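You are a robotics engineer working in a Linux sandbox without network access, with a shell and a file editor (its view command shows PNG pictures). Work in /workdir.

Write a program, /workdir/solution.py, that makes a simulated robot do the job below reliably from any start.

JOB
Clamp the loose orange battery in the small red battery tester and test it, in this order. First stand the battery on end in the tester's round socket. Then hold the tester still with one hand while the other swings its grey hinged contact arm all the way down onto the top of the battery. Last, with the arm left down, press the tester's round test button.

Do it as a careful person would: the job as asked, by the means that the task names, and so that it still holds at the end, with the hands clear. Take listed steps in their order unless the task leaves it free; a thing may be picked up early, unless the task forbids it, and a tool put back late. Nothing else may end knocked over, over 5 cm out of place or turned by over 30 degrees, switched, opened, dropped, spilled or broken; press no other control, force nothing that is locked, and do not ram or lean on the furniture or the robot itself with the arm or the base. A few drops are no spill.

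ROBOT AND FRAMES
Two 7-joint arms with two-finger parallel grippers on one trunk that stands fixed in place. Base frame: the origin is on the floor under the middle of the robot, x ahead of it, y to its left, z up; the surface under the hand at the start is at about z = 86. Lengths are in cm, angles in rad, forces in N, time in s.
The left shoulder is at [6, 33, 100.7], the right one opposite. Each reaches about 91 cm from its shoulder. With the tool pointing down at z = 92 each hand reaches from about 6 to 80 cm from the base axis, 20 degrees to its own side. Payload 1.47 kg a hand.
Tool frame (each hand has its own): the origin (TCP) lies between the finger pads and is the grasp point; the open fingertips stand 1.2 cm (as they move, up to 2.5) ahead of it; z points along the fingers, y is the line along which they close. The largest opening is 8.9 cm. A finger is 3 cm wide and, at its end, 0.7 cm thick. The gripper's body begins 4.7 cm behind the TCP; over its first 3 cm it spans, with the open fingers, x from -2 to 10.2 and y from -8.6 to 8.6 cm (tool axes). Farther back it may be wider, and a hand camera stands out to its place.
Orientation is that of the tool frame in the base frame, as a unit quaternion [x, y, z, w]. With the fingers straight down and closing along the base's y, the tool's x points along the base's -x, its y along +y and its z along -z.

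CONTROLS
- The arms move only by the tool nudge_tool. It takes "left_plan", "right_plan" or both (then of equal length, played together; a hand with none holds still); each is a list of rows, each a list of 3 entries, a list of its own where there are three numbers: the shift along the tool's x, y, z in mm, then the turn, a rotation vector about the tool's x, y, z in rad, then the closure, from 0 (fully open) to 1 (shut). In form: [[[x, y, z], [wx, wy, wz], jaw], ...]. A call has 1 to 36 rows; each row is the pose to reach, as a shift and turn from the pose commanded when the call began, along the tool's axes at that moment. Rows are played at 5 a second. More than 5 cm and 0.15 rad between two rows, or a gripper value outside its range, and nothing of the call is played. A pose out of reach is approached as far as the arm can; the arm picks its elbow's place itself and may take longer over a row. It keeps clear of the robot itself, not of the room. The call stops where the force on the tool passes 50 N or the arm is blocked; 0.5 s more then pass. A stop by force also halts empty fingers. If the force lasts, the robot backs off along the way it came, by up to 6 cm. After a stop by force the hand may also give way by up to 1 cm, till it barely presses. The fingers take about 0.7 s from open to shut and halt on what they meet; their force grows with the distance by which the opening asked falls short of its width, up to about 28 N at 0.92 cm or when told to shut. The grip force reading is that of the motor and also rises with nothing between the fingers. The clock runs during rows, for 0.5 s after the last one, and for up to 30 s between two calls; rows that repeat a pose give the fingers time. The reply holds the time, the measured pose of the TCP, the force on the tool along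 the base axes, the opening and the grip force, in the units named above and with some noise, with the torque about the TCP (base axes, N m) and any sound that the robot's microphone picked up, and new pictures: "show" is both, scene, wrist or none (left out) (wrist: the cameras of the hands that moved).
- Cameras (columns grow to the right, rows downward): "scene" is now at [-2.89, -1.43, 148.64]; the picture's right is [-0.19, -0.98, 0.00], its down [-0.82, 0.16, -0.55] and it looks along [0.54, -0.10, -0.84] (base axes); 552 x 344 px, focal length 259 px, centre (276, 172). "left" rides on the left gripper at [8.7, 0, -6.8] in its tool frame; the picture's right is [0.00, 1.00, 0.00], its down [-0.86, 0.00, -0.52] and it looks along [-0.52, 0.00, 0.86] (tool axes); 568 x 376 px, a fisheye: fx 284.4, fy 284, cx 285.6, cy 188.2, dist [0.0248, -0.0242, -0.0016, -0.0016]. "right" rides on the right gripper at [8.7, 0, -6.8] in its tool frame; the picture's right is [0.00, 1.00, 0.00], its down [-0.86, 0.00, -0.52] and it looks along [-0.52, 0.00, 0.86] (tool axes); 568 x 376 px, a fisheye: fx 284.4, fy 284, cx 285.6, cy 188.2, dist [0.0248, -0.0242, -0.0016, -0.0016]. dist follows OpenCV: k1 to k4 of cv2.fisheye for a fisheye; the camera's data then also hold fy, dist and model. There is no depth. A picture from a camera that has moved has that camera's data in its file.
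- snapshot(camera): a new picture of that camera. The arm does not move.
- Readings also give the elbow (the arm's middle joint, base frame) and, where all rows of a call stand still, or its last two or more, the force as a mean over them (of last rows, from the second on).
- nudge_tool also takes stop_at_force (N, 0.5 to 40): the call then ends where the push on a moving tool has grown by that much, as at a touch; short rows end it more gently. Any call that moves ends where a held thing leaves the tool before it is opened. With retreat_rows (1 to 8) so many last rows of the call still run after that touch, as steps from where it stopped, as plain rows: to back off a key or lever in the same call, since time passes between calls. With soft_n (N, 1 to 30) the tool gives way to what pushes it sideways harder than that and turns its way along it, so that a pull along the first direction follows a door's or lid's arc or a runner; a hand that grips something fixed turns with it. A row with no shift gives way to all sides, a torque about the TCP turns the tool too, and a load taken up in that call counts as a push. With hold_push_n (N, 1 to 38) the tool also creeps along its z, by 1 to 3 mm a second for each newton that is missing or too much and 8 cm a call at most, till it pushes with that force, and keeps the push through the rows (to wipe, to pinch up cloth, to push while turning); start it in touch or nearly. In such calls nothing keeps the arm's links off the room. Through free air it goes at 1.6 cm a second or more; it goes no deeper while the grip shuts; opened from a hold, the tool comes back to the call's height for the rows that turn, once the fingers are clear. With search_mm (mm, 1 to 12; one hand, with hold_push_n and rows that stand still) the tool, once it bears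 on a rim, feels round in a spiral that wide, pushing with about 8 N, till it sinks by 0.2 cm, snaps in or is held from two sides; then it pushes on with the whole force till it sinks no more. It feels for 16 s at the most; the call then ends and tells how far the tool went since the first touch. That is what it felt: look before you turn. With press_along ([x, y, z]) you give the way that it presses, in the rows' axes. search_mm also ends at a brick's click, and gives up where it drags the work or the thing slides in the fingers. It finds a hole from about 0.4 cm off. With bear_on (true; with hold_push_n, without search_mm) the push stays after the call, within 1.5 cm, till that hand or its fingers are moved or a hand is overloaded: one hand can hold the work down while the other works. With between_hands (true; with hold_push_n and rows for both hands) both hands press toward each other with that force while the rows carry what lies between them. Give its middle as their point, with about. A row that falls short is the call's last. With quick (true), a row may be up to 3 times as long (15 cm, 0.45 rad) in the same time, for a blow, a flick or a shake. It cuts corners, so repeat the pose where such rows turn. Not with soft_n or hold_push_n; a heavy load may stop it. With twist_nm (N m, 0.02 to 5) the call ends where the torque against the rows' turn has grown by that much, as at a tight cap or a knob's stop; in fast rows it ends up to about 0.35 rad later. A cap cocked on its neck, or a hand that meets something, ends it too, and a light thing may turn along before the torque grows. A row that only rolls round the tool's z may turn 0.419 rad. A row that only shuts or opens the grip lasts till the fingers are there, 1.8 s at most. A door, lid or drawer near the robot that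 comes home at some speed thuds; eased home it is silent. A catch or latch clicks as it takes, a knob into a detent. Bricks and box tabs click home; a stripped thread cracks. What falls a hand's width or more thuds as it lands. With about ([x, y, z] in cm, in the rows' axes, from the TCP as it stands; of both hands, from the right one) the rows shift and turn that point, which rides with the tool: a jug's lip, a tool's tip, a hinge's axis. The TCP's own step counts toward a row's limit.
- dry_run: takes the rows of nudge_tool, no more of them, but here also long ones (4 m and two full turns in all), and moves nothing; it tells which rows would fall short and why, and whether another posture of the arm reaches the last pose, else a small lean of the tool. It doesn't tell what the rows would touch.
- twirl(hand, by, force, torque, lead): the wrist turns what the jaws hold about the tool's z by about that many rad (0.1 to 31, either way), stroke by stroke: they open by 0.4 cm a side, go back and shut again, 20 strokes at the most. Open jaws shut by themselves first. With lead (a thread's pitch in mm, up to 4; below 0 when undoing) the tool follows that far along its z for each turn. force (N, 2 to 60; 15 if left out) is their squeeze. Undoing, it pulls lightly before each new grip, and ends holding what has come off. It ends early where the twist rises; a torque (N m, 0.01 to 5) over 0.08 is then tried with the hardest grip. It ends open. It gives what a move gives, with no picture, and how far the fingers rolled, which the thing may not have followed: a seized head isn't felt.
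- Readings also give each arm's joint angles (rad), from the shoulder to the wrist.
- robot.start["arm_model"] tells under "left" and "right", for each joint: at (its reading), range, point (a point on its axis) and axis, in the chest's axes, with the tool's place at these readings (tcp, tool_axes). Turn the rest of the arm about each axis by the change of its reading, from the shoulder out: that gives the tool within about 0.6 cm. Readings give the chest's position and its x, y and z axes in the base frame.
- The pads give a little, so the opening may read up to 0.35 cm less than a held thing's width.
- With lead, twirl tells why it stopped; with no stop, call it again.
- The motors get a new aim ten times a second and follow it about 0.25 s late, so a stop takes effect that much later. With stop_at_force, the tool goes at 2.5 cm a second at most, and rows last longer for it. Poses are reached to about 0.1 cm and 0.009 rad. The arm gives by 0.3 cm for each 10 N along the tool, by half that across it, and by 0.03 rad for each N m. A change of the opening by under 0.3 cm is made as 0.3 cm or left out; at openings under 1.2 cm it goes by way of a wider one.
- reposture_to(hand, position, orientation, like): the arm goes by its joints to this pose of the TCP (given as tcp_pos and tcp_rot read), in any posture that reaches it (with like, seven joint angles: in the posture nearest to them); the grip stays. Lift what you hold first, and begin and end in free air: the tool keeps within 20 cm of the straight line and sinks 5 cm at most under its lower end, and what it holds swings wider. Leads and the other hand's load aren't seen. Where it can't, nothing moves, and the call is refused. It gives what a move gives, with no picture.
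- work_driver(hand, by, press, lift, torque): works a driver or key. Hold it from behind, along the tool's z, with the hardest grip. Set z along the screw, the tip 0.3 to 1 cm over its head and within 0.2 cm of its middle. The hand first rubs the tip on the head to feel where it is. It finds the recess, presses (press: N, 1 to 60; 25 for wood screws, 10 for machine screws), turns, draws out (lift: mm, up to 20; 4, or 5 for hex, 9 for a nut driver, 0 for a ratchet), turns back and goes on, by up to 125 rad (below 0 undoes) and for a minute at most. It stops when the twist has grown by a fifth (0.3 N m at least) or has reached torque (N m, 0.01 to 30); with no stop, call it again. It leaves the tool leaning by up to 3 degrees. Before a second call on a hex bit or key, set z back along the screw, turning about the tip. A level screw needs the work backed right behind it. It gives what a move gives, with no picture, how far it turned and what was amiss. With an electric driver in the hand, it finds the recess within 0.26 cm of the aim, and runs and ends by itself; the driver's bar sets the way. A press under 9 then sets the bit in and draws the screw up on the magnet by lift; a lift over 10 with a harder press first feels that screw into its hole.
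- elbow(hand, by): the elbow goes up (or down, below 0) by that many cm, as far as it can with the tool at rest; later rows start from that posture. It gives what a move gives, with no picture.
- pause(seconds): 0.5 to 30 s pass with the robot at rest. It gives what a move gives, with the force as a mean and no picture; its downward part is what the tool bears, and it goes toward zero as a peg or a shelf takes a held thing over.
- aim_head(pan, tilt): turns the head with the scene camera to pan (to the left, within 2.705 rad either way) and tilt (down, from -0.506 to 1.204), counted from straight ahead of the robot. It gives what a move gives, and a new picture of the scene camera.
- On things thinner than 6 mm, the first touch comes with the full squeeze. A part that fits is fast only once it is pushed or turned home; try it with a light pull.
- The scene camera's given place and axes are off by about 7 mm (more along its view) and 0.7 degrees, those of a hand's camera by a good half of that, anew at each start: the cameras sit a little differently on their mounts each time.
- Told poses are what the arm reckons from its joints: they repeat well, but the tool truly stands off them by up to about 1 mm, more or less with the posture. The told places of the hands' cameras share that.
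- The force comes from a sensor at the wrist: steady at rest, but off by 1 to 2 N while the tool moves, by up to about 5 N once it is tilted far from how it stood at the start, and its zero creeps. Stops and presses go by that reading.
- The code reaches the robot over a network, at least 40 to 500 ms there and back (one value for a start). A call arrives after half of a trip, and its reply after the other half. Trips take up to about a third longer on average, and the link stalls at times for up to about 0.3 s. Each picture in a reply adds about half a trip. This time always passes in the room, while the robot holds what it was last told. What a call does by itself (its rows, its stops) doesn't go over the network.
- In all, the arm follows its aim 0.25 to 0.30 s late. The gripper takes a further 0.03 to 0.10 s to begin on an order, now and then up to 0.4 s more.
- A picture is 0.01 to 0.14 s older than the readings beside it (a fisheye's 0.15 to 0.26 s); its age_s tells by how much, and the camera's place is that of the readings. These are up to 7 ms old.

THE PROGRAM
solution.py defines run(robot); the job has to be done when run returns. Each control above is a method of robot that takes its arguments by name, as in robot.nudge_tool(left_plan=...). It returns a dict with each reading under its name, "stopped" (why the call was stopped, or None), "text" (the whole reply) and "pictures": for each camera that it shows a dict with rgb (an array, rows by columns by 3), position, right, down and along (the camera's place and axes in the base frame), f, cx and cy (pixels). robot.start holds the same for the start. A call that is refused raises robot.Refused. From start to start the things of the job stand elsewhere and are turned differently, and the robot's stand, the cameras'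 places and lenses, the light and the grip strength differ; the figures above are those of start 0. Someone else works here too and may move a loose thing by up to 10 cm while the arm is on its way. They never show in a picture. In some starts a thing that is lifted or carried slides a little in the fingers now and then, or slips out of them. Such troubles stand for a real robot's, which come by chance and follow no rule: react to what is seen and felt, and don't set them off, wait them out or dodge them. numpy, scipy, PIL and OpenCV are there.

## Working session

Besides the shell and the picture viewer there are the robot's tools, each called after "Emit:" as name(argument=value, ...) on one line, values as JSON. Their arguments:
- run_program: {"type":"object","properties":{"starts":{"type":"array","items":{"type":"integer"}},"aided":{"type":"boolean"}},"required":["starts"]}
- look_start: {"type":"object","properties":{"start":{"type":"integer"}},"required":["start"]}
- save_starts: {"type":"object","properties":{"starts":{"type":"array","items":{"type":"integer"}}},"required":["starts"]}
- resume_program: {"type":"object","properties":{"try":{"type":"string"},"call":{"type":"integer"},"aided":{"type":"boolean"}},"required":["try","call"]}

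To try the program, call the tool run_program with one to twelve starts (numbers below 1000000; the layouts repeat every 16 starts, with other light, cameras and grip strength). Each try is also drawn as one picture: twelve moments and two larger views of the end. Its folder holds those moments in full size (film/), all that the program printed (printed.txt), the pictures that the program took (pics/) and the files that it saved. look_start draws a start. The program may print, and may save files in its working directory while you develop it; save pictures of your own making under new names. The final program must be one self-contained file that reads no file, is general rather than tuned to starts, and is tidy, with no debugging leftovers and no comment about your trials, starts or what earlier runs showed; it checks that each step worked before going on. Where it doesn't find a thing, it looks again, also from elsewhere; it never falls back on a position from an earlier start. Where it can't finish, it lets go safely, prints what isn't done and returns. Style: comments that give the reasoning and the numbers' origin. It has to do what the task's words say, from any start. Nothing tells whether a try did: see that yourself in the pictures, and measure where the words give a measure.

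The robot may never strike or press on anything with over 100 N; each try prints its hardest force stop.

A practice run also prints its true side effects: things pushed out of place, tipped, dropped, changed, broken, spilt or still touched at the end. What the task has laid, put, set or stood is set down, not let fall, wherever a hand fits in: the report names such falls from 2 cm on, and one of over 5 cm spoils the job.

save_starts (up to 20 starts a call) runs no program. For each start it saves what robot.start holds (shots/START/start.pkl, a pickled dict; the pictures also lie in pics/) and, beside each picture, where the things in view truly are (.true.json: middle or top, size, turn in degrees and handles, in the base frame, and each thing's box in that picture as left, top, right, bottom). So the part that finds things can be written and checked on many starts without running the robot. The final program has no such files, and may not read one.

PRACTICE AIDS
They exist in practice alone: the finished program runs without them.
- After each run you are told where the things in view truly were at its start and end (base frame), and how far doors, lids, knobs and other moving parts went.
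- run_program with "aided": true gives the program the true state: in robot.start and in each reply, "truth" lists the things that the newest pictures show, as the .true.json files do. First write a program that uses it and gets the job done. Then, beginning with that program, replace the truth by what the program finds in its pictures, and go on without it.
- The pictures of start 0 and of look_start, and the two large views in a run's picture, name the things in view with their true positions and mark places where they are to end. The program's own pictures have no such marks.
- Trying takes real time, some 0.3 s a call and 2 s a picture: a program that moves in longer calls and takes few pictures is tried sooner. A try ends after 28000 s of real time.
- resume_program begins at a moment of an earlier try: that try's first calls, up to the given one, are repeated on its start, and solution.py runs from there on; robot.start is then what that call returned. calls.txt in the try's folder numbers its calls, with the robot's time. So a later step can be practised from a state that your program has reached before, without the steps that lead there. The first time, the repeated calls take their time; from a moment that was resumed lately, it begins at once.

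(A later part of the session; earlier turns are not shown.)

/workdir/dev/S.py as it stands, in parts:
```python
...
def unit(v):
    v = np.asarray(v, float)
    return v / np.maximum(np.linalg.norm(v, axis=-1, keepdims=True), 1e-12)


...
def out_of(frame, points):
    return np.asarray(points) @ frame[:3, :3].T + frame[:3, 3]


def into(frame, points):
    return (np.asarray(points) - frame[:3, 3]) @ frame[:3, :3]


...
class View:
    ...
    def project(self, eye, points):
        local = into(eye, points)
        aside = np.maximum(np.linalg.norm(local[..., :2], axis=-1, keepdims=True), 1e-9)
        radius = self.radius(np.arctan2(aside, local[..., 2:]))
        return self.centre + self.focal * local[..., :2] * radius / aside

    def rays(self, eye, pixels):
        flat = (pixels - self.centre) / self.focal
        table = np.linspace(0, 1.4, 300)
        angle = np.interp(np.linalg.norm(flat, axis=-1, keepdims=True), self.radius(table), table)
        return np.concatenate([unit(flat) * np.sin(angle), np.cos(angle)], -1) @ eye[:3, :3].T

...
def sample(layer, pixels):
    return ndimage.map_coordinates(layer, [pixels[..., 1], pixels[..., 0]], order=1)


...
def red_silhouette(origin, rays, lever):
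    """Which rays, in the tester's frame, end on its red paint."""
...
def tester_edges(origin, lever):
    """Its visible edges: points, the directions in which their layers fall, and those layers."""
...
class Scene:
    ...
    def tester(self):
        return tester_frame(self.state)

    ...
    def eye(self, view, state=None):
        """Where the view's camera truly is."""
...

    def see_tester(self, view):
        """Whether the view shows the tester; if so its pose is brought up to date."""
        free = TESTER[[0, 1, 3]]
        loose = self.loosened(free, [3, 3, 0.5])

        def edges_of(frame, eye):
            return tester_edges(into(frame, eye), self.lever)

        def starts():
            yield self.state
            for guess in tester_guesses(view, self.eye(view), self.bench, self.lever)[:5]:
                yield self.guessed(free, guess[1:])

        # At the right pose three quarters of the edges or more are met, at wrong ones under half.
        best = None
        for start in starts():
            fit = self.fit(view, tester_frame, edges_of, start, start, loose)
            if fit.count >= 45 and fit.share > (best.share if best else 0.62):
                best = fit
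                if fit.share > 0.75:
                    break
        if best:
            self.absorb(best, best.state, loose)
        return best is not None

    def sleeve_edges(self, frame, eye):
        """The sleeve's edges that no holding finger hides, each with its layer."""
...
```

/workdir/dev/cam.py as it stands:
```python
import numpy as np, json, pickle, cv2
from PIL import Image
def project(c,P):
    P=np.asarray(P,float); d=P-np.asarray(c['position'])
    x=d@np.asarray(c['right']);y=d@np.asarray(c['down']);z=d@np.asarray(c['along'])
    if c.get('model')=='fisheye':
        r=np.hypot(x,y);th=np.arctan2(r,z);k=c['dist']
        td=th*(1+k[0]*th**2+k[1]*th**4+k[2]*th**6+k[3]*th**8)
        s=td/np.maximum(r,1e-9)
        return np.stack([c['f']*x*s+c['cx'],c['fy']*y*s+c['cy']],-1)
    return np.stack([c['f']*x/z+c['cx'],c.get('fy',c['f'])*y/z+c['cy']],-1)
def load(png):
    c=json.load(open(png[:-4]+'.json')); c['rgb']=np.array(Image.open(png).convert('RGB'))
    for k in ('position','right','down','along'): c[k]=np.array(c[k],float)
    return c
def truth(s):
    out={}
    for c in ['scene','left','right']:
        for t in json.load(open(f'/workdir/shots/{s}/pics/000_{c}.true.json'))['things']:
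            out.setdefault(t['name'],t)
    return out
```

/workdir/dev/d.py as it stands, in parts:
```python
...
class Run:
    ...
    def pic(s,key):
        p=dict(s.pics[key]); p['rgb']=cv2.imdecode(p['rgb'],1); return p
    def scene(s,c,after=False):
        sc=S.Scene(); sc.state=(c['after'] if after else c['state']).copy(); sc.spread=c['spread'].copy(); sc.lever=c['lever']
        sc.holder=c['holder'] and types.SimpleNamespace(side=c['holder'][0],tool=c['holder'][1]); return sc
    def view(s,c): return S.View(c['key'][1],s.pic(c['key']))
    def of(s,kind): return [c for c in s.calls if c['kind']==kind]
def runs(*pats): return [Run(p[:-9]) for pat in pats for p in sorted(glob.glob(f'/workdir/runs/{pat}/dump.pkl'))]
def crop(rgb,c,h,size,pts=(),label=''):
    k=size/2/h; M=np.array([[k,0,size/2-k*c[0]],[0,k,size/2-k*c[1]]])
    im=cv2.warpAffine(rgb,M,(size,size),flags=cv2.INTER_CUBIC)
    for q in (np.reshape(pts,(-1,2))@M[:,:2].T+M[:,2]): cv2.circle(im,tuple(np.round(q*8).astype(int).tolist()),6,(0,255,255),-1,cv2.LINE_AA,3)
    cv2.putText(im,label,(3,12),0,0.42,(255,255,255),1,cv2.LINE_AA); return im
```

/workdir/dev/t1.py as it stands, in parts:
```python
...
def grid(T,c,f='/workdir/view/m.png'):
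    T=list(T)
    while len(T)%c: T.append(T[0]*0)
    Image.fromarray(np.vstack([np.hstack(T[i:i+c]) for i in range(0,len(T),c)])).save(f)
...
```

Emit:
run_program(starts=[6,8,9,10,11,12,13,14], aided=true)

```text
start 6: the program ran to its end; ended at 234 s after 127 calls; force stops 0; side effects: none; picture: runs/017_start6/film.png
truly, at the start (base frame, cm): rechargeable battery middle [42.5, 12.0, 86.7], turned -90.0 degrees; tester slot top [50.4, -7.0, 87.9], turned 41.0 degrees; battery tester middle [52.5, -4.1, 90.2], turned 41.0 degrees; battery tester contact arm middle [48.9, -5.3, 95.6], turned to 95.0 degrees (shut 0.0, open 95.0); battery tester test button middle [55.0, -3.9, 87.7], slid to -0.0 (shut 0.0, open 0.2); rechargeable battery middle [39.5, -25.0, 86.7], turned -90.0 degrees; rolled socks middle [58.5, -37.0, 88.3]; checked tea towel middle [67.7, 24.8, 86.1], its own corners [[55.5, 37.3, 86.1], [55.0, 13.5, 86.1], [79.1, 12.8, 86.1], [79.6, 36.7, 86.1]], 100% lying open
truly, at the end (base frame, cm): rechargeable battery middle [50.3, -7.0, 90.6], turned 169.0 degrees; tester slot top [50.2, -6.9, 87.9], turned 40.0 degrees; battery tester middle [52.4, -4.1, 90.2], turned 40.0 degrees; battery tester contact arm middle [50.5, -7.2, 93.5], turned to 4.7 degrees (shut 0.0, open 95.0); battery tester test button middle [54.9, -3.9, 87.7], slid to -0.0 (shut 0.0, open 0.2); rechargeable battery middle [39.5, -25.0, 86.7], turned -90.0 degrees; rolled socks middle [58.5, -37.0, 88.3]; press stud middle [59.0, -50.8, 86.6], turned -90.0 degrees; press stud middle [59.7, -54.0, 86.6], turned -90.0 degrees; press stud middle [59.0, -57.2, 86.6], turned -90.0 degrees; stud press lever middle [65.4, -72.0, 112.7], turned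 to -0.0 degrees (shut 0.0, open 28.0)
truly, parts that move: battery tester contact arm turns from 0 (shut) to 95 (open) degrees: 95 at the start, 4 to 95 on the way, 4.7 at the end; battery tester test button slides from 0 (shut) to 2 (open) mm: -0 at the start, -0 to 2 on the way, -0 at the end; middle bench drawer slides from 0 (shut) to 328 (open) mm: 0 at the start, 0 to 0 on the way, 0 at the end; battery charger power switch slides from 0 (shut) to 12 (open) mm: 0 at the start, 0 to 0 on the way, 0 at the end; battery charger fast switch slides from 0 (shut) to 12 (open) mm: 0 at the start, 0 to 0 on the way, 0 at the end; stud press lever turns from 0 (shut) to 28 (open) degrees: -0 at the start, -0 to -0 on the way, -0 at the end; battery charger contact arm turns from 0 (shut) to 95 (open) degrees: 95 at the start, 95 to 95 on the way, 95 at the end; left bench drawer slides from 0 (shut) to 328 (open) mm: 0 at the start, 0 to 0 on the way, 0 at the end
pecks 2 peck[ 0.01  0.01 -0.53] home -0.10 home 0.03
1 x Trying to pick the battery up: the battery has slipped out of the fingers
1 x Done: the battery is

start 8: the program ran to its end; ended at 232 s after 133 calls; force stops 0; side effects: none; picture: runs/017_start8/film.png
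truly, at the start (base frame, cm): rechargeable battery middle [42.5, 12.0, 86.7], turned -90.0 degrees; tester slot top [40.0, 0.5, 87.9], turned -137.0 degrees; battery tester middle [38.0, -2.4, 90.2], turned -137.0 degrees; battery tester contact arm middle [41.6, -1.1, 95.6], turned to 95.0 degrees (shut 0.0, open 95.0); battery tester test button middle [35.5, -2.7, 87.7], slid to -0.0 (shut 0.0, open 0.2); rechargeable battery middle [39.5, -25.0, 86.7], turned -90.0 degrees
truly, at the end (base frame, cm): rechargeable battery middle [39.9, 0.6, 90.5], turned 9.0 degrees; tester slot top [39.9, 0.6, 87.9], turned -137.0 degrees; battery tester middle [37.9, -2.3, 90.2], turned -137.0 degrees; battery tester contact arm middle [39.7, 0.9, 93.5], turned to 4.9 degrees (shut 0.0, open 95.0); battery tester test button middle [35.4, -2.6, 87.7], slid to -0.0 (shut 0.0, open 0.2); rechargeable battery middle [39.5, -25.0, 86.7], turned -90.0 degrees; felt pads drawer middle [47.0, -80.5, 131.1], slid to 0.0 (shut 0.0, open 10.5); rolled socks middle [58.5, -37.0, 88.3]; press stud middle [59.0, -50.8, 86.6], turned -90.0 degrees; press stud middle [59.7, -54.0, 86.6], turned -90.0 degrees; press stud middle [59.0, -57.2, 86.6], turned -90.0 degrees; stud press lever middle [65.4, -72.0, 112.7], turned to -0.0 degrees (shut 0.0, open 28.0)
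truly, parts that move: battery tester contact arm turns from 0 (shut) to 95 (open) degrees: 95 at the start, 3.3 to 95 on the way, 4.9 at the end; battery tester test button slides from 0 (shut) to 2 (open) mm: -0 at the start, -0 to 2 on the way, -0 at the end; stud press lever turns from 0 (shut) to 28 (open) degrees: -0 at the start, -0 to -0 on the way, -0 at the end; middle bench drawer slides from 0 (shut) to 328 (open) mm: 0 at the start, 0 to 0 on the way, 0 at the end; felt pads drawer slides from 0 (shut) to 105 (open) mm: 0 at the start, 0 to 0 on the way, 0 at the end; tap seals drawer slides from 0 (shut) to 105 (open) mm: 0 at the start, 0 to 0 on the way, 0 at the end; left bench drawer slides from 0 (shut) to 328 (open) mm: 0 at the start, 0 to 0 on the way, 0 at the end; battery charger power switch slides from 0 (shut) to 12 (open) mm: 0 at the start, 0 to 0 on the way, 0 at the end
pecks 1 peck[-0.05 -0.01 -0.55] home -0.18 home -0.08
1 x Trying to stand it in the socket: the battery has slipped out of the fingers
1 x Done: the battery is

start 9: the program ran to its end; ended at 188 s after 105 calls; force stops 0; side effects: none; picture: runs/017_start9/film.png
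truly, at the start (base frame, cm): rechargeable battery middle [37.5, 7.0, 86.7], turned -90.0 degrees; tester slot top [40.7, -4.9, 87.9], turned 83.0 degrees; battery tester middle [40.4, -1.4, 90.2], turned 83.0 degrees; battery tester contact arm middle [38.4, -4.7, 95.6], turned to 95.0 degrees (shut 0.0, open 95.0); battery tester test button middle [42.0, 0.4, 87.7], slid to -0.0 (shut 0.0, open 0.2); rechargeable battery middle [34.5, -30.0, 86.7], turned -90.0 degrees; checked tea towel middle [62.7, 19.8, 86.1], its own corners [[50.5, 32.3, 86.1], [50.0, 8.5, 86.1], [74.1, 7.8, 86.1], [74.6, 31.7, 86.1]], 100% lying open
truly, at the end (base frame, cm): rechargeable battery middle [40.6, -4.9, 90.5], turned -177.0 degrees; tester slot top [40.6, -4.9, 87.9], turned 83.0 degrees; battery tester middle [40.3, -1.3, 90.2], turned 83.0 degrees; battery tester contact arm middle [41.0, -4.9, 93.5], turned to 4.8 degrees (shut 0.0, open 95.0); battery tester test button middle [42.0, 0.5, 87.7], slid to -0.0 (shut 0.0, open 0.2); rechargeable battery middle [34.5, -30.0, 86.7], turned -90.0 degrees; rolled socks middle [53.5, -42.0, 88.3]; press stud middle [54.0, -55.8, 86.6], turned -90.0 degrees; press stud middle [54.7, -59.0, 86.6], turned -90.0 degrees; press stud middle [54.0, -62.2, 86.6], turned -90.0 degrees; felt pads drawer middle [42.0, -85.5, 131.1], slid to 0.0 (shut 0.0, open 10.5); press stud middle [57.6, -57.9, 86.6], turned -90.0 degrees; press stud middle [59.0, -54.3, 86.6], turned -90.0 degrees; stud tray middle [57.0, -59.0, 86.6], turned -90.0 degrees; press stud middle [56.2, -61.4, 86.6], turned -90.0 degrees; stud press lever middle [60.4, -77.0, 112.7], turned to -0.0 degrees (shut 0.0, open 28.0)
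truly, parts that move: battery tester contact arm turns from 0 (shut) to 95 (open) degrees: 95 at the start, 3.3 to 95 on the way, 4.8 at the end; battery tester test button slides from 0 (shut) to 2 (open) mm: -0 at the start, -0 to 2 on the way, -0 at the end; stud press lever turns from 0 (shut) to 28 (open) degrees: -0 at the start, -0 to -0 on the way, -0 at the end; middle bench drawer slides from 0 (shut) to 328 (open) mm: 0 at the start, 0 to 0 on the way, 0 at the end; battery charger power switch slides from 0 (shut) to 12 (open) mm: 0 at the start, 0 to 0 on the way, 0 at the end; battery charger fast switch slides from 0 (shut) to 12 (open) mm: 0 at the start, 0 to 0 on the way, 0 at the end; battery charger contact arm turns from 0 (shut) to 95 (open) degrees: 95 at the start, 95 to 95 on the way, 95 at the end; wind-up lantern power switch slides from 0 (shut) to 12 (open) mm: -0 at the start, -0 to -0 on the way, -0 at the end
pecks 1 peck[ 0.01  0.01 -0.61] home -0.18 home -0.06
1 x Done: the battery is

start 10: the program ran to its end; ended at 199 s after 106 calls; force stops 0; side effects: none; picture: runs/017_start10/film.png
truly, at the start (base frame, cm): rechargeable battery middle [37.5, 12.0, 86.7], turned -90.0 degrees; tester slot top [33.7, 2.3, 87.9], turned -32.0 degrees; battery tester middle [37.0, 1.1, 90.2], turned -32.0 degrees; battery tester contact arm middle [34.8, 4.2, 95.6], turned to 95.0 degrees (shut 0.0, open 95.0); battery tester test button middle [38.0, -1.2, 87.7], slid to -0.0 (shut 0.0, open 0.2); rechargeable battery middle [34.5, -25.0, 86.7], turned -90.0 degrees; checked tea towel middle [62.7, 24.8, 86.1], its own corners [[50.5, 37.3, 86.1], [50.0, 13.5, 86.1], [74.1, 12.8, 86.1], [74.6, 36.7, 86.1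]], 100% lying open; rolled socks middle [53.5, -37.0, 88.3]
truly, at the end (base frame, cm): rechargeable battery middle [33.7, 2.3, 90.5], turned 79.0 degrees; tester slot top [33.7, 2.3, 87.9], turned -32.0 degrees; battery tester middle [37.1, 1.1, 90.2], turned -32.0 degrees; battery tester contact arm middle [33.5, 2.0, 93.5], turned to 5.1 degrees (shut 0.0, open 95.0); battery tester test button middle [38.0, -1.2, 87.7], slid to -0.0 (shut 0.0, open 0.2); rechargeable battery middle [34.5, -25.0, 86.7], turned -90.0 degrees; felt pads drawer middle [42.0, -80.5, 131.1], slid to 0.0 (shut 0.0, open 10.5); rolled socks middle [53.5, -37.0, 88.3]; press stud middle [54.0, -50.8, 86.6], turned -90.0 degrees; stud press lever middle [60.4, -72.0, 112.7], turned to -0.0 degrees (shut 0.0, open 28.0); press stud middle [54.7, -54.0, 86.6], turned -90.0 degrees; press stud middle [54.0, -57.2, 86.6], turned -90.0 degrees; press stud middle [56.2, -56.4, 86.6], turned -90.0 degrees; press stud middle [57.6, -52.9, 86.6], turned -90.0 degrees; stud tray middle [57.0, -54.0, 86.6], turned -90.0 degrees; press stud middle [57.6, -54.7, 86.6], turned -90.0 degrees
truly, parts that move: battery tester contact arm turns from 0 (shut) to 95 (open) degrees: 95 at the start, 3.2 to 95 on the way, 5.1 at the end; battery tester test button slides from 0 (shut) to 2 (open) mm: -0 at the start, -0 to 2 on the way, -0 at the end; stud press lever turns from 0 (shut) to 28 (open) degrees: -0 at the start, -0 to -0 on the way, -0 at the end; middle bench drawer slides from 0 (shut) to 328 (open) mm: 0 at the start, 0 to 0 on the way, 0 at the end; left bench drawer slides from 0 (shut) to 328 (open) mm: 0 at the start, 0 to 0 on the way, 0 at the end; battery charger power switch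 slides from 0 (shut) to 12 (open) mm: 0 at the start, 0 to 0 on the way, 0 at the end; battery charger fast switch slides from 0 (shut) to 12 (open) mm: 0 at the start, 0 to 0 on the way, 0 at the end; wind-up lantern power switch slides from 0 (shut) to 12 (open) mm: -0 at the start, -0 to -0 on the way, -0 at the end
pecks 1 peck[ 0.02  0.08 -0.54] home -0.14 home -0.02
1 x Done: the battery is

start 11: the program ran to its end; ended at 178 s after 106 calls; force stops 0; side effects: none; picture: runs/017_start11/film.png
truly, at the start (base frame, cm): rechargeable battery middle [42.5, 7.0, 86.7], turned -90.0 degrees; tester slot top [48.2, -10.4, 87.9], turned 138.0 degrees; battery tester middle [45.1, -8.6, 90.2], turned 138.0 degrees; battery tester contact arm middle [46.7, -12.1, 95.6], turned to 95.0 degrees (shut 0.0, open 95.0); battery tester test button middle [44.6, -6.2, 87.7], slid to -0.0 (shut 0.0, open 0.2); rechargeable battery middle [39.5, -30.0, 86.7], turned -90.0 degrees; checked tea towel middle [67.7, 19.8, 86.1], its own corners [[55.4, 32.3, 86.1], [55.0, 8.5, 86.1], [79.1, 7.8, 86.1], [79.6, 31.7, 86.1]], 100% lying open
truly, at the end (base frame, cm): rechargeable battery middle [48.2, -10.3, 90.5], turned -112.0 degrees; tester slot top [48.2, -10.3, 87.9], turned 138.0 degrees; battery tester middle [45.1, -8.6, 90.2], turned 138.0 degrees; battery tester contact arm middle [48.4, -10.1, 93.5], turned to 4.9 degrees (shut 0.0, open 95.0); battery tester test button middle [44.6, -6.1, 87.7], slid to -0.0 (shut 0.0, open 0.2); rechargeable battery middle [39.5, -30.0, 86.7], turned -90.0 degrees; rolled socks middle [58.6, -42.0, 88.3]; press stud middle [59.0, -55.8, 86.6], turned -90.0 degrees
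truly, parts that move: battery tester contact arm turns from 0 (shut) to 95 (open) degrees: 95 at the start, 3.1 to 95 on the way, 4.9 at the end; battery tester test button slides from 0 (shut) to 2 (open) mm: -0 at the start, -0 to 2 on the way, -0 at the end; middle bench drawer slides from 0 (shut) to 328 (open) mm: 0 at the start, 0 to 0 on the way, 0 at the end; battery charger power switch slides from 0 (shut) to 12 (open) mm: 0 at the start, 0 to 0 on the way, 0 at the end; wind-up lantern power switch slides from 0 (shut) to 12 (open) mm: -0 at the start, -0 to -0 on the way, -0 at the end; battery charger fast switch slides from 0 (shut) to 12 (open) mm: 0 at the start, 0 to 0 on the way, 0 at the end; wind-up lantern crank turns from 0 (shut) to 360 (open) degrees: -0 at the start, -0 to -0 on the way, -0 at the end; battery charger contact arm turns from 0 (shut) to 95 (open) degrees: 95 at the start, 95 to 95 on the way, 95 at the end
pecks 1 peck[-0.08 -0.05 -0.43] home -0.30 home -0.16
1 x Done: the battery is

start 12: the program ran to its end; ended at 208 s after 106 calls; force stops 0; side effects: none; picture: runs/017_start12/film.png
truly, at the start (base frame, cm): rechargeable battery middle [37.5, 12.0, 86.7], turned -90.0 degrees; tester slot top [43.5, -1.2, 87.9], turned -149.0 degrees; battery tester middle [40.8, -3.6, 90.2], turned -149.0 degrees; battery tester contact arm middle [44.6, -3.2, 95.6], turned to 95.0 degrees (shut 0.0, open 95.0); battery tester test button middle [38.4, -3.4, 87.7], slid to -0.0 (shut 0.0, open 0.2); rechargeable battery middle [34.5, -25.0, 86.7], turned -90.0 degrees; rolled socks middle [53.5, -37.0, 88.3]; rolled socks middle [62.5, -37.0, 88.6]
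truly, at the end (base frame, cm): rechargeable battery middle [43.4, -1.1, 90.5], turned -37.0 degrees; tester slot top [43.4, -1.1, 87.9], turned -149.0 degrees; battery tester middle [40.8, -3.6, 90.2], turned -149.0 degrees; battery tester contact arm middle [43.2, -0.9, 93.5], turned to 5.0 degrees (shut 0.0, open 95.0); battery tester test button middle [38.3, -3.4, 87.7], slid to -0.0 (shut 0.0, open 0.2); rechargeable battery middle [34.5, -25.0, 86.7], turned -90.0 degrees; rolled socks middle [53.5, -37.0, 88.3]; press stud middle [54.0, -50.8, 86.6], turned -90.0 degrees; stud press lever middle [60.4, -72.0, 112.7], turned to -0.0 degrees (shut 0.0, open 28.0); press stud middle [54.7, -54.0, 86.6], turned -90.0 degrees; press stud middle [54.0, -57.2, 86.6], turned -90.0 degrees; press stud middle [56.2, -56.4, 86.6], turned -90.0 degrees; press stud middle [57.6, -52.9, 86.6], turned -90.0 degrees; stud tray middle [57.0, -54.0, 86.6], turned -90.0 degrees; press stud middle [57.6, -54.7, 86.6], turned -90.0 degrees; press stud middle [59.0, -49.3, 86.6], turned -90.0 degrees
truly, parts that move: battery tester contact arm turns from 0 (shut) to 95 (open) degrees: 95 at the start, 3.7 to 95 on the way, 5 at the end; battery tester test button slides from 0 (shut) to 2 (open) mm: -0 at the start, -0 to 2 on the way, -0 at the end; stud press lever turns from 0 (shut) to 28 (open) degrees: -0 at the start, -0 to -0 on the way, -0 at the end; middle bench drawer slides from 0 (shut) to 328 (open) mm: 0 at the start, 0 to 0 on the way, 0 at the end; battery charger power switch slides from 0 (shut) to 12 (open) mm: 0 at the start, 0 to 0 on the way, 0 at the end; felt pads drawer slides from 0 (shut) to 105 (open) mm: 0 at the start, 0 to 0 on the way, 0 at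 the end; battery charger fast switch slides from 0 (shut) to 12 (open) mm: 0 at the start, 0 to 0 on the way, 0 at the end; tap seals drawer slides from 0 (shut) to 105 (open) mm: 0 at the start, 0 to 0 on the way, 0 at the end
pecks 1 peck[-0.09 -0.01 -0.54] home -0.12 home 0.12
1 x Done: the battery is

start 13: the program ran to its end; ended at 211 s after 106 calls; force stops 0; side effects: none; picture: runs/017_start13/film.png
truly, at the start (base frame, cm): rechargeable battery middle [37.5, 2.0, 86.7], turned -90.0 degrees; tester slot top [33.4, -13.6, 87.9], turned 2.0 degrees; battery tester middle [36.9, -12.7, 90.2], turned 2.0 degrees; battery tester contact arm middle [33.3, -11.3, 95.6], turned to 95.0 degrees (shut 0.0, open 95.0); battery tester test button middle [38.9, -14.0, 87.7], slid to -0.0 (shut 0.0, open 0.2); rechargeable battery middle [34.5, -35.0, 86.7], turned -90.0 degrees; checked tea towel middle [62.7, 14.8, 86.1], its own corners [[50.5, 27.3, 86.1], [50.0, 3.5, 86.1], [74.1, 2.8, 86.1], [74.6, 26.7, 86.1]], 100% lying open; rolled socks middle [53.5, -47.0, 88.3]; rolled socks middle [62.5, -47.0, 88.6]; middle bench drawer middle [42.2, -18.3, 72.2], slid to 0.0 (shut 0.0, open 32.8); press stud middle [54.0, -60.8, 86.6], turned -90.0 degrees; wind-up lantern power switch middle [83.6, 2.8, 89.0], slid to -0.0 (shut 0.0, open 1.2)
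truly, at the end (base frame, cm): rechargeable battery middle [33.5, -13.6, 90.5], turned 114.0 degrees; tester slot top [33.4, -13.6, 87.9], turned 2.0 degrees; battery tester middle [36.9, -12.7, 90.2], turned 2.0 degrees; battery tester contact arm middle [33.5, -13.9, 93.5], turned to 4.4 degrees (shut 0.0, open 95.0); battery tester test button middle [39.0, -14.1, 87.7], slid to -0.0 (shut 0.0, open 0.2); rechargeable battery middle [34.5, -35.0, 86.7], turned -90.0 degrees; rolled socks middle [53.5, -47.0, 88.3]; rolled socks middle [62.5, -47.0, 88.6]
truly, parts that move: battery tester contact arm turns from 0 (shut) to 95 (open) degrees: 95 at the start, 3.2 to 95 on the way, 4.4 at the end; battery tester test button slides from 0 (shut) to 2 (open) mm: -0 at the start, -0 to 2 on the way, -0 at the end; middle bench drawer slides from 0 (shut) to 328 (open) mm: 0 at the start, 0 to 0 on the way, 0 at the end; wind-up lantern power switch slides from 0 (shut) to 12 (open) mm: -0 at the start, -0 to -0 on the way, -0 at the end; left bench drawer slides from 0 (shut) to 328 (open) mm: 0 at the start, 0 to 0 on the way, 0 at the end
pecks 1 peck[ 0.05 -0.02 -0.71] home -0.15 home 0.01
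1 x Done: the battery is

start 14: the program ran to its end; ended at 305 s after 175 calls; force stops 0; side effects: none; picture: runs/017_start14/film.png
truly, at the start (base frame, cm): rechargeable battery middle [37.5, 12.0, 86.7], turned -90.0 degrees; tester slot top [28.5, 1.4, 87.9], turned -38.0 degrees; battery tester middle [31.8, -0.2, 90.2], turned -38.0 degrees; battery tester contact arm middle [30.0, 3.2, 95.6], turned to 95.0 degrees (shut 0.0, open 95.0); battery tester test button middle [32.4, -2.6, 87.7], slid to -0.0 (shut 0.0, open 0.2); rechargeable battery middle [34.5, -25.0, 86.7], turned -90.0 degrees; checked tea towel middle [62.7, 24.8, 86.1], its own corners [[50.4, 37.3, 86.1], [50.0, 13.5, 86.1], [74.1, 12.8, 86.1], [74.6, 36.7, 86.1]], 100% lying open; rolled socks middle [53.6, -37.0, 88.3]; middle bench drawer middle [42.2, -8.2, 72.2], slid to 0.0 (shut 0.0, open 32.8)
truly, at the end (base frame, cm): rechargeable battery middle [28.4, 1.1, 90.5], turned 65.0 degrees; tester slot top [28.5, 1.2, 87.9], turned -38.0 degrees; battery tester middle [31.7, -0.3, 90.2], turned -38.0 degrees; battery tester contact arm middle [28.3, 0.9, 93.5], turned to 4.8 degrees (shut 0.0, open 95.0); battery tester test button middle [32.4, -2.7, 87.7], slid to -0.0 (shut 0.0, open 0.2); rechargeable battery middle [34.5, -25.0, 86.7], turned -90.0 degrees; rolled socks middle [53.6, -37.0, 88.3]; press stud middle [54.0, -50.8, 86.6], turned -90.0 degrees; press stud middle [54.7, -54.0, 86.6], turned -90.0 degrees; press stud middle [54.0, -57.2, 86.6], turned -90.0 degrees; press stud middle [56.2, -56.4, 86.6], turned -90.0 degrees; press stud middle [57.6, -52.9, 86.6], turned -90.0 degrees; stud tray middle [57.0, -54.0, 86.6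], turned -90.0 degrees; press stud middle [57.6, -54.7, 86.6], turned -90.0 degrees; press stud middle [59.0, -49.3, 86.6], turned -90.0 degrees; press stud middle [57.8, -58.0, 86.6], turned -90.0 degrees
truly, parts that move: battery tester contact arm turns from 0 (shut) to 95 (open) degrees: 95 at the start, 3.7 to 95 on the way, 4.8 at the end; battery tester test button slides from 0 (shut) to 2 (open) mm: -0 at the start, -0 to 2 on the way, -0 at the end; middle bench drawer slides from 0 (shut) to 328 (open) mm: 0 at the start, 0 to 0 on the way, 0 at the end; stud press lever turns from 0 (shut) to 28 (open) degrees: -0 at the start, -0 to -0 on the way, -0 at the end; left bench drawer slides from 0 (shut) to 328 (open) mm: 0 at the start, 0 to 0 on the way, 0 at the end; battery charger power switch slides from 0 (shut) to 12 (open) mm: 0 at the start, 0 to 0 on the way, 0 at the end
pecks 13 peck[ 0.02 -0.21 -0.71] home -0.18 home -0.06
1 x Trying to pick the battery up: the tester isn't seen where it stood
1 x Done: the battery is
```

```bash
cd /workdir; for s in 6 8; do echo == $s; grep -B5 -A9 '^Trying' runs/017_start$s/trace.txt | grep -v '   way' | cut -c1-175; done; echo == 14; grep -B4 '^Trying' runs/017_start14/trace.txt | cut -c1-150; grep -E '^foot' runs/017_start14/trace.txt | tr '\n' ' '; echo; grep -E 'TRUTH|   cell|   tester' runs/017_start14/trace.txt | tail -18 | head -8 | cut -c1-150;  grep -hE 'in socket|   lever [0-9]' runs/017*/trace.txt | cut -c1-18 | tr -s ' ' | tr '\n' ' '
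```

```text
== 6
#36 55.0 nudge r [40.02 11.94 89.54] F [0.1, 0.2, 0.0] g 3.6 s=5   
#37 57.4 nudge r [40.04 11.96 88.7 ] F [0.0, 0.2, 0.8] g 3.6 s=3 STOP stopped in row 9 (right hand): the force on the tool changed by as much as was asked; the commanded pose 
#38 58.3 nudge r [40.07 11.84 88.8 ] F [0.4, 0.3, 0.5] g 3.6    
#39 60.0 nudge r [40.08 11.84 88.81] F [0.3, 0.2, 0.6] g 1.36    
#40 61.8 nudge r [40.1  11.89 91.78] F [0.2, 0.4, 0.1] g 0.0  STOP stopped in row 4 (right hand): the held thing left the tool; the commanded pose is now the measured one  
Trying to pick the battery up: the battery has slipped out of the fingers
#41 62.6 nudge r [40.05 11.85 93.92] F [0.2, 0.2, 0.4] g 0.0  STOP stopped in row 1 (right hand): the held thing left the tool; the commanded pose is now the measured one  
#42 64.5 nudge r [ 40.03  11.84 109.1 ] F [0.2, 0.6, 0.5] g 0.0    
#43 66.5 repos r [ 39.89  11.91 109.06] F [0.1, 0.6, 0.3] g 0.0    dq 0.05
#44 67.9 nudge r [ 39.96  11.86 106.51] F [-0.1, 0.3, 0.4] g 8.88    
   TRUTH ery:([41.6, 12.0, 86.7], -89.0, 90) ter:([52.5, -4.1, 90.2], 41.0, 0) arm:95.0
   cell r True score 0.94 1.00/60  [41.6  12.   86.74] [-1.   -0.01 -0.  ] 
#47 70.5 nudge r [ 39.93  11.86 108.93] F [0.3, 0.7, -0.2] g 8.88    
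== 8
#44 68.8 repos l [ 50.32   7.59 109.06] F [-0.3, 1.2, 0.7] g 8.89    dq 0.02
#45 70.6 nudge l [ 50.25   7.95 103.31] F [0.2, 1.5, 0.3] g 8.89    
   TRUTH ery:([40.0, 12.5, 86.7], -97.0, 90) ter:([38.0, -2.4, 90.2], -137.0, 0) arm:95.0 ton:-0.0
   tester l True 0.77/122  [37.88 -2.43 86.02] -137.0 [-0.08  0.18 -0.05]
Trying to stand it in the socket: the battery has slipped out of the fingers
#48 72.8 nudge l [ 50.18   7.94 109.02] F [0.0, 1.3, 0.2] g 8.89    
#49 75.1 repos r [ 29.95 -46.03 118.06] F [0.1, 0.2, 0.2] g 0.0    dq 0.05
#50 77.0 repos l [ 37.49   0.53 109.04] F [-0.2, -0.2, -0.1] g 8.89    dq 0.04
#51 77.8 nudge l [ 37.45   0.48 106.52] F [-0.3, -0.5, 0.1] g 8.89    
   cell l True score 0.97 1.00/60  [39.98 12.47 86.73] [-0.99  0.12  0.  ] 
#54 80.2 nudge l [ 37.44   0.48 108.96] F [-0.6, -0.8, -0.2] g 8.89    
#55 82.5 repos l [ 30.08  45.92 118.05] F [-0.1, 0.0, 0.2] g 8.89    dq 0.04
== 14
   tester r True 0.79/52  [31.72 -0.25 86.02] -38.3 [-0.22  0.48 -0.21]
   cell r True score 1.00 1.00/60  [37.5  11.9  86.72] [-1.  0.  0.] 
#33 57.5 nudge r [35.04 11.93 91.11] F [0.1, 0.0, 0.2] g 3.28 s=5   
   tester r False 0.83/40 0.83/40 0.83/40 0.07/3 0.56/25 0.53/24 [31.72 -0.25 86.  ] -38.2 [-0.25  0.47 -0.2 ]
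Trying to pick the battery up: the tester isn't seen where it stood
foot [ 0.04 -0.07  0.03] foot [-0.04  0.02  0.01] foot [ 0.03 -0.11 -0.03] foot [0.02 0.05 0.  ] foot [-0.01 -0.13 -0.03] foot [ 0.16 -0.   -0.01] foot [-0.13 -0.02 -0.02] foot [ 0.08 -0.16 -0.06] foot [ 0.05  0.15 -0.03] foot [-0.08 -0.02 -0.03] foot [ 0.19 -0.19 -0.  ] foot [ 0.    0.09 -0.03] foot [ 0.02 -0.21 -0.71] 
   tester r True 0.94/125  [31.72 -0.22 86.02] -38.6 [-0.3   0.47 -0.23]
   cell r True score 0.26 0.94/32  [28.56  1.34 93.14] [-0.01  0.    1.  ] [-0.33 -0.    3.18 -0.   -2.14]
   tester l True 0.96/156  [31.72 -0.22 86.02] -38.6 [-0.07 -0.29 -0.65]
   cell l False 0.42/17 [28.55  1.33 93.13] [-0.01  0.    1.  ] [-0.34  0.    3.19 -0.   -2.14]
   TRUTH ery:([28.6, 1.5, 93.1], 64.0, 4) ter:([31.8, -0.2, 90.2], -38.0, 0) arm:95.0 ton:-0.0
   tester r True 0.90/115  [31.72 -0.22 86.02] -38.6 [-0.31  0.47 -0.23]
   cell r True score 0.28 0.91/31  [28.54  1.42 93.12] [-0.   -0.01  1.  ] [-0.34  0.    3.19 -0.   -2.14]
   tester l True 0.93/149  [31.72 -0.23 86.02] -38.6 [-0.06 -0.29 -0.65]
 in socket 1.0  lever 1.0  lever 1.0  in socket 0.980  lever 1.0  lever 1.0  in socket 1.0  lever 1.0  lever 1.0  in socket 0.999  lever 1.0  lever 1.0  in socket 0.974  lever 1.0  lever 1.0  in socket 0.969  lever 1.0  lever 1.0  in socket 0.998  lever 1.0  lever 1.0  in socket 0.938  lever 1.0  lever 1.0 
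```

```bash
cd /workdir/dev; cat > t5.py <<'E'
from d import *
import sys
T=[]
for r in runs(*sys.argv[1:]):
    for c in r.of('see_held_cell')[-2:]:
        sc=r.scene(c,True); v=r.view(c); e=sc.eye(v); m=S.out_of(sc.tester,S.SOCKET+.7*S.Z); px=v.project(e,m); d=np.linalg.norm(e[:3,3]-m)
        p,_,_=S.tester_edges(S.into(sc.tester,e[:3,3]),sc.lever); q,_,_=sc.sleeve_edges(sc.cell,e[:3,3])
        T.append(crop(r.pic(c['key'])['rgb'],px,3.2*284/d,400,np.r_[v.project(e,S.out_of(sc.tester,p)),v.project(e,S.out_of(sc.cell,q))],label=f"{r.name[9:]} {c['key'][0]}{c['key'][1][0]} {c['ok']}"))
grid(T,4)
E
python t5.py 017_start14 015_start5 017_start6 017_start12
```

```text
(no output)
```

View /workdir/view/m.png

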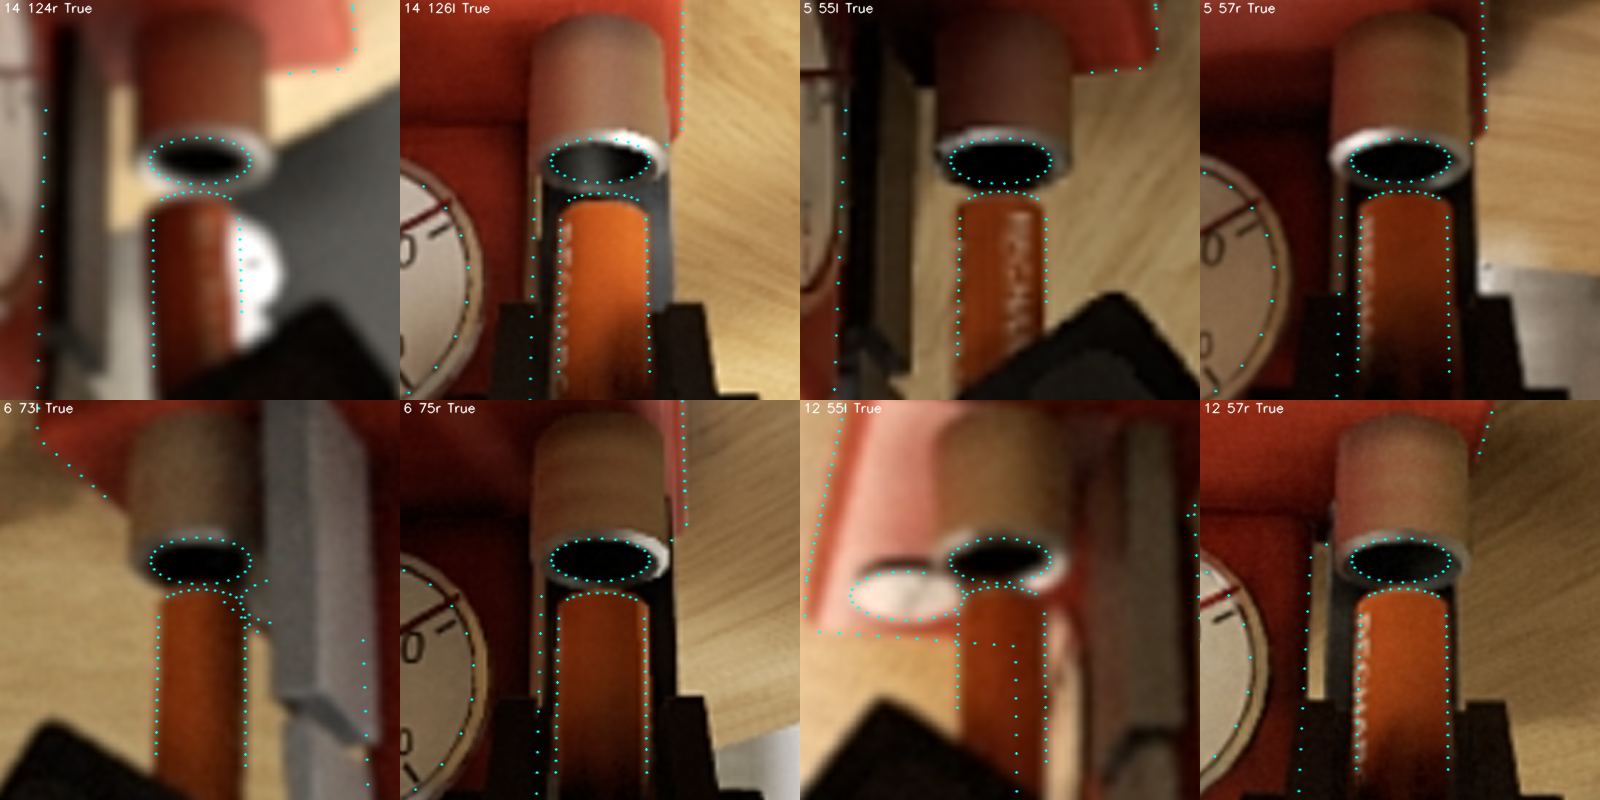

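```bash
cd /workdir/dev; grep TRUTH ../runs/017_start14/trace.txt | cut -c10-48 | tr '\n' ' '; cat > t6.py <<'E'
from d import *
import matplotlib; matplotlib.use('Agg'); import matplotlib.pyplot as plt
P={k:[] for k in ('lying','held','wood','red','collar')}
def smp(rgb,px):
    px=px.reshape(-1,2); ok=(px[:,0]>2)&(px[:,0]<565)&(px[:,1]>2)&(px[:,1]<373); px=px[ok]
    return np.stack([S.sample(rgb[...,k],px) for k in range(3)],1)
for r in runs('015*','017*'):
    for c in r.calls:
        if not c['ok'] or not c['kind'].startswith('see'): continue
        sc=r.scene(c,True); v=r.view(c); e=sc.eye(v); rgb=cv2.GaussianBlur(r.pic(c['key'])['rgb'].astype('f'),(0,0),.6)
        if c['kind']=='see_tester':
            px=v.project(e,S.out_of(sc.tester,4*S.Z))+np.random.uniform(-60,60,(40,2))
            ok=np.all([S.red_silhouette(S.into(sc.tester,e[:3,3]),v.rays(e,px+d)@sc.tester[:3,:3],sc.lever) for d in ([3,3],[-3,3],[3,-3],[-3,-3])],0)
            P['red'].append(smp(rgb,px[ok])); continue
        if c['kind']=='see_held_cell' and c['holder'][0]==c['key'][1]: continue
        o=S.into(sc.cell,e[:3,3]); f=S.unit(o*[0,1,1]); a=np.cross(S.X,f)
        pts=lambda xs,ys:v.project(e,S.out_of(sc.cell,np.array([x*S.X+y*a+np.sqrt(max(.5-y*y,0))*f for x in xs for y in ys])))
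        if c['kind']=='see_held_cell': P['held'].append(smp(rgb,pts(np.linspace(-2.1,-.5,5),(-.4,0,.4))))
        else:
            P['lying'].append(smp(rgb,pts(np.linspace(-2.1,1,5),(-.4,0,.4)))); P['wood'].append(smp(rgb,pts(np.linspace(-2.1,1,4),(-3,-1.1,1.1,3)))); P['collar'].append(smp(rgb,pts((1.6,2),(-.4,0,.4))))
fig,ax=plt.subplots(1,3,figsize=(16,6))
for k,col in (('red','r'),('wood','y'),('collar','c'),('lying','b'),('held','g')):
    p=np.concatenate(P[k]); p=p[p[:,0]>45]; R,G,B=p.T
    ax[0].plot(G/R,B/R,col+'.',ms=1.5); ax[1].plot(R,G/R,col+'.',ms=1.5); ax[2].plot(R,60*(G-B)/(R-B+.1),col+'.',ms=1.5)
ax[2].set_ylim(-5,60)
for a,t in zip(ax,('G/R,B/R','R,G/R','R,hue')): a.grid(); a.set_title(t)
plt.tight_layout(); plt.savefig('/workdir/view/m.png',dpi=90)
E
python t6.py
```

```text
ery:([37.5, 12.0, 86.7], -90.0, 90) ter ery:([28.6, 1.4, 106.5], 62.0, 3) ter:( ery:([27.9, 0.8, 94.7], 62.0, 3) ter:([ ery:([28.6, 1.3, 93.1], 62.0, 2) ter:([ ery:([28.7, 1.4, 93.1], 63.0, 5) ter:([ ery:([28.6, 1.4, 93.2], 64.0, 4) ter:([ ery:([28.6, 1.5, 93.1], 64.0, 4) ter:([ ery:([28.5, 1.3, 90.6], 64.0, 4) ter:([ ery:([28.4, 1.2, 90.6], 64.0, 3) ter:([ ery:([28.4, 1.2, 90.5], 65.0, 2) ter:([ ery:([28.4, 1.1, 90.5], 65.0, 2) ter:([ Traceback (most recent call last):
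  File "/workdir/dev/t6.py", line 2, in <module>
    import matplotlib; matplotlib.use('Agg'); import matplotlib.pyplot as plt
    ^^^^^^^^^^^^^^^^^
ModuleNotFoundError: No module named 'matplotlib'
```

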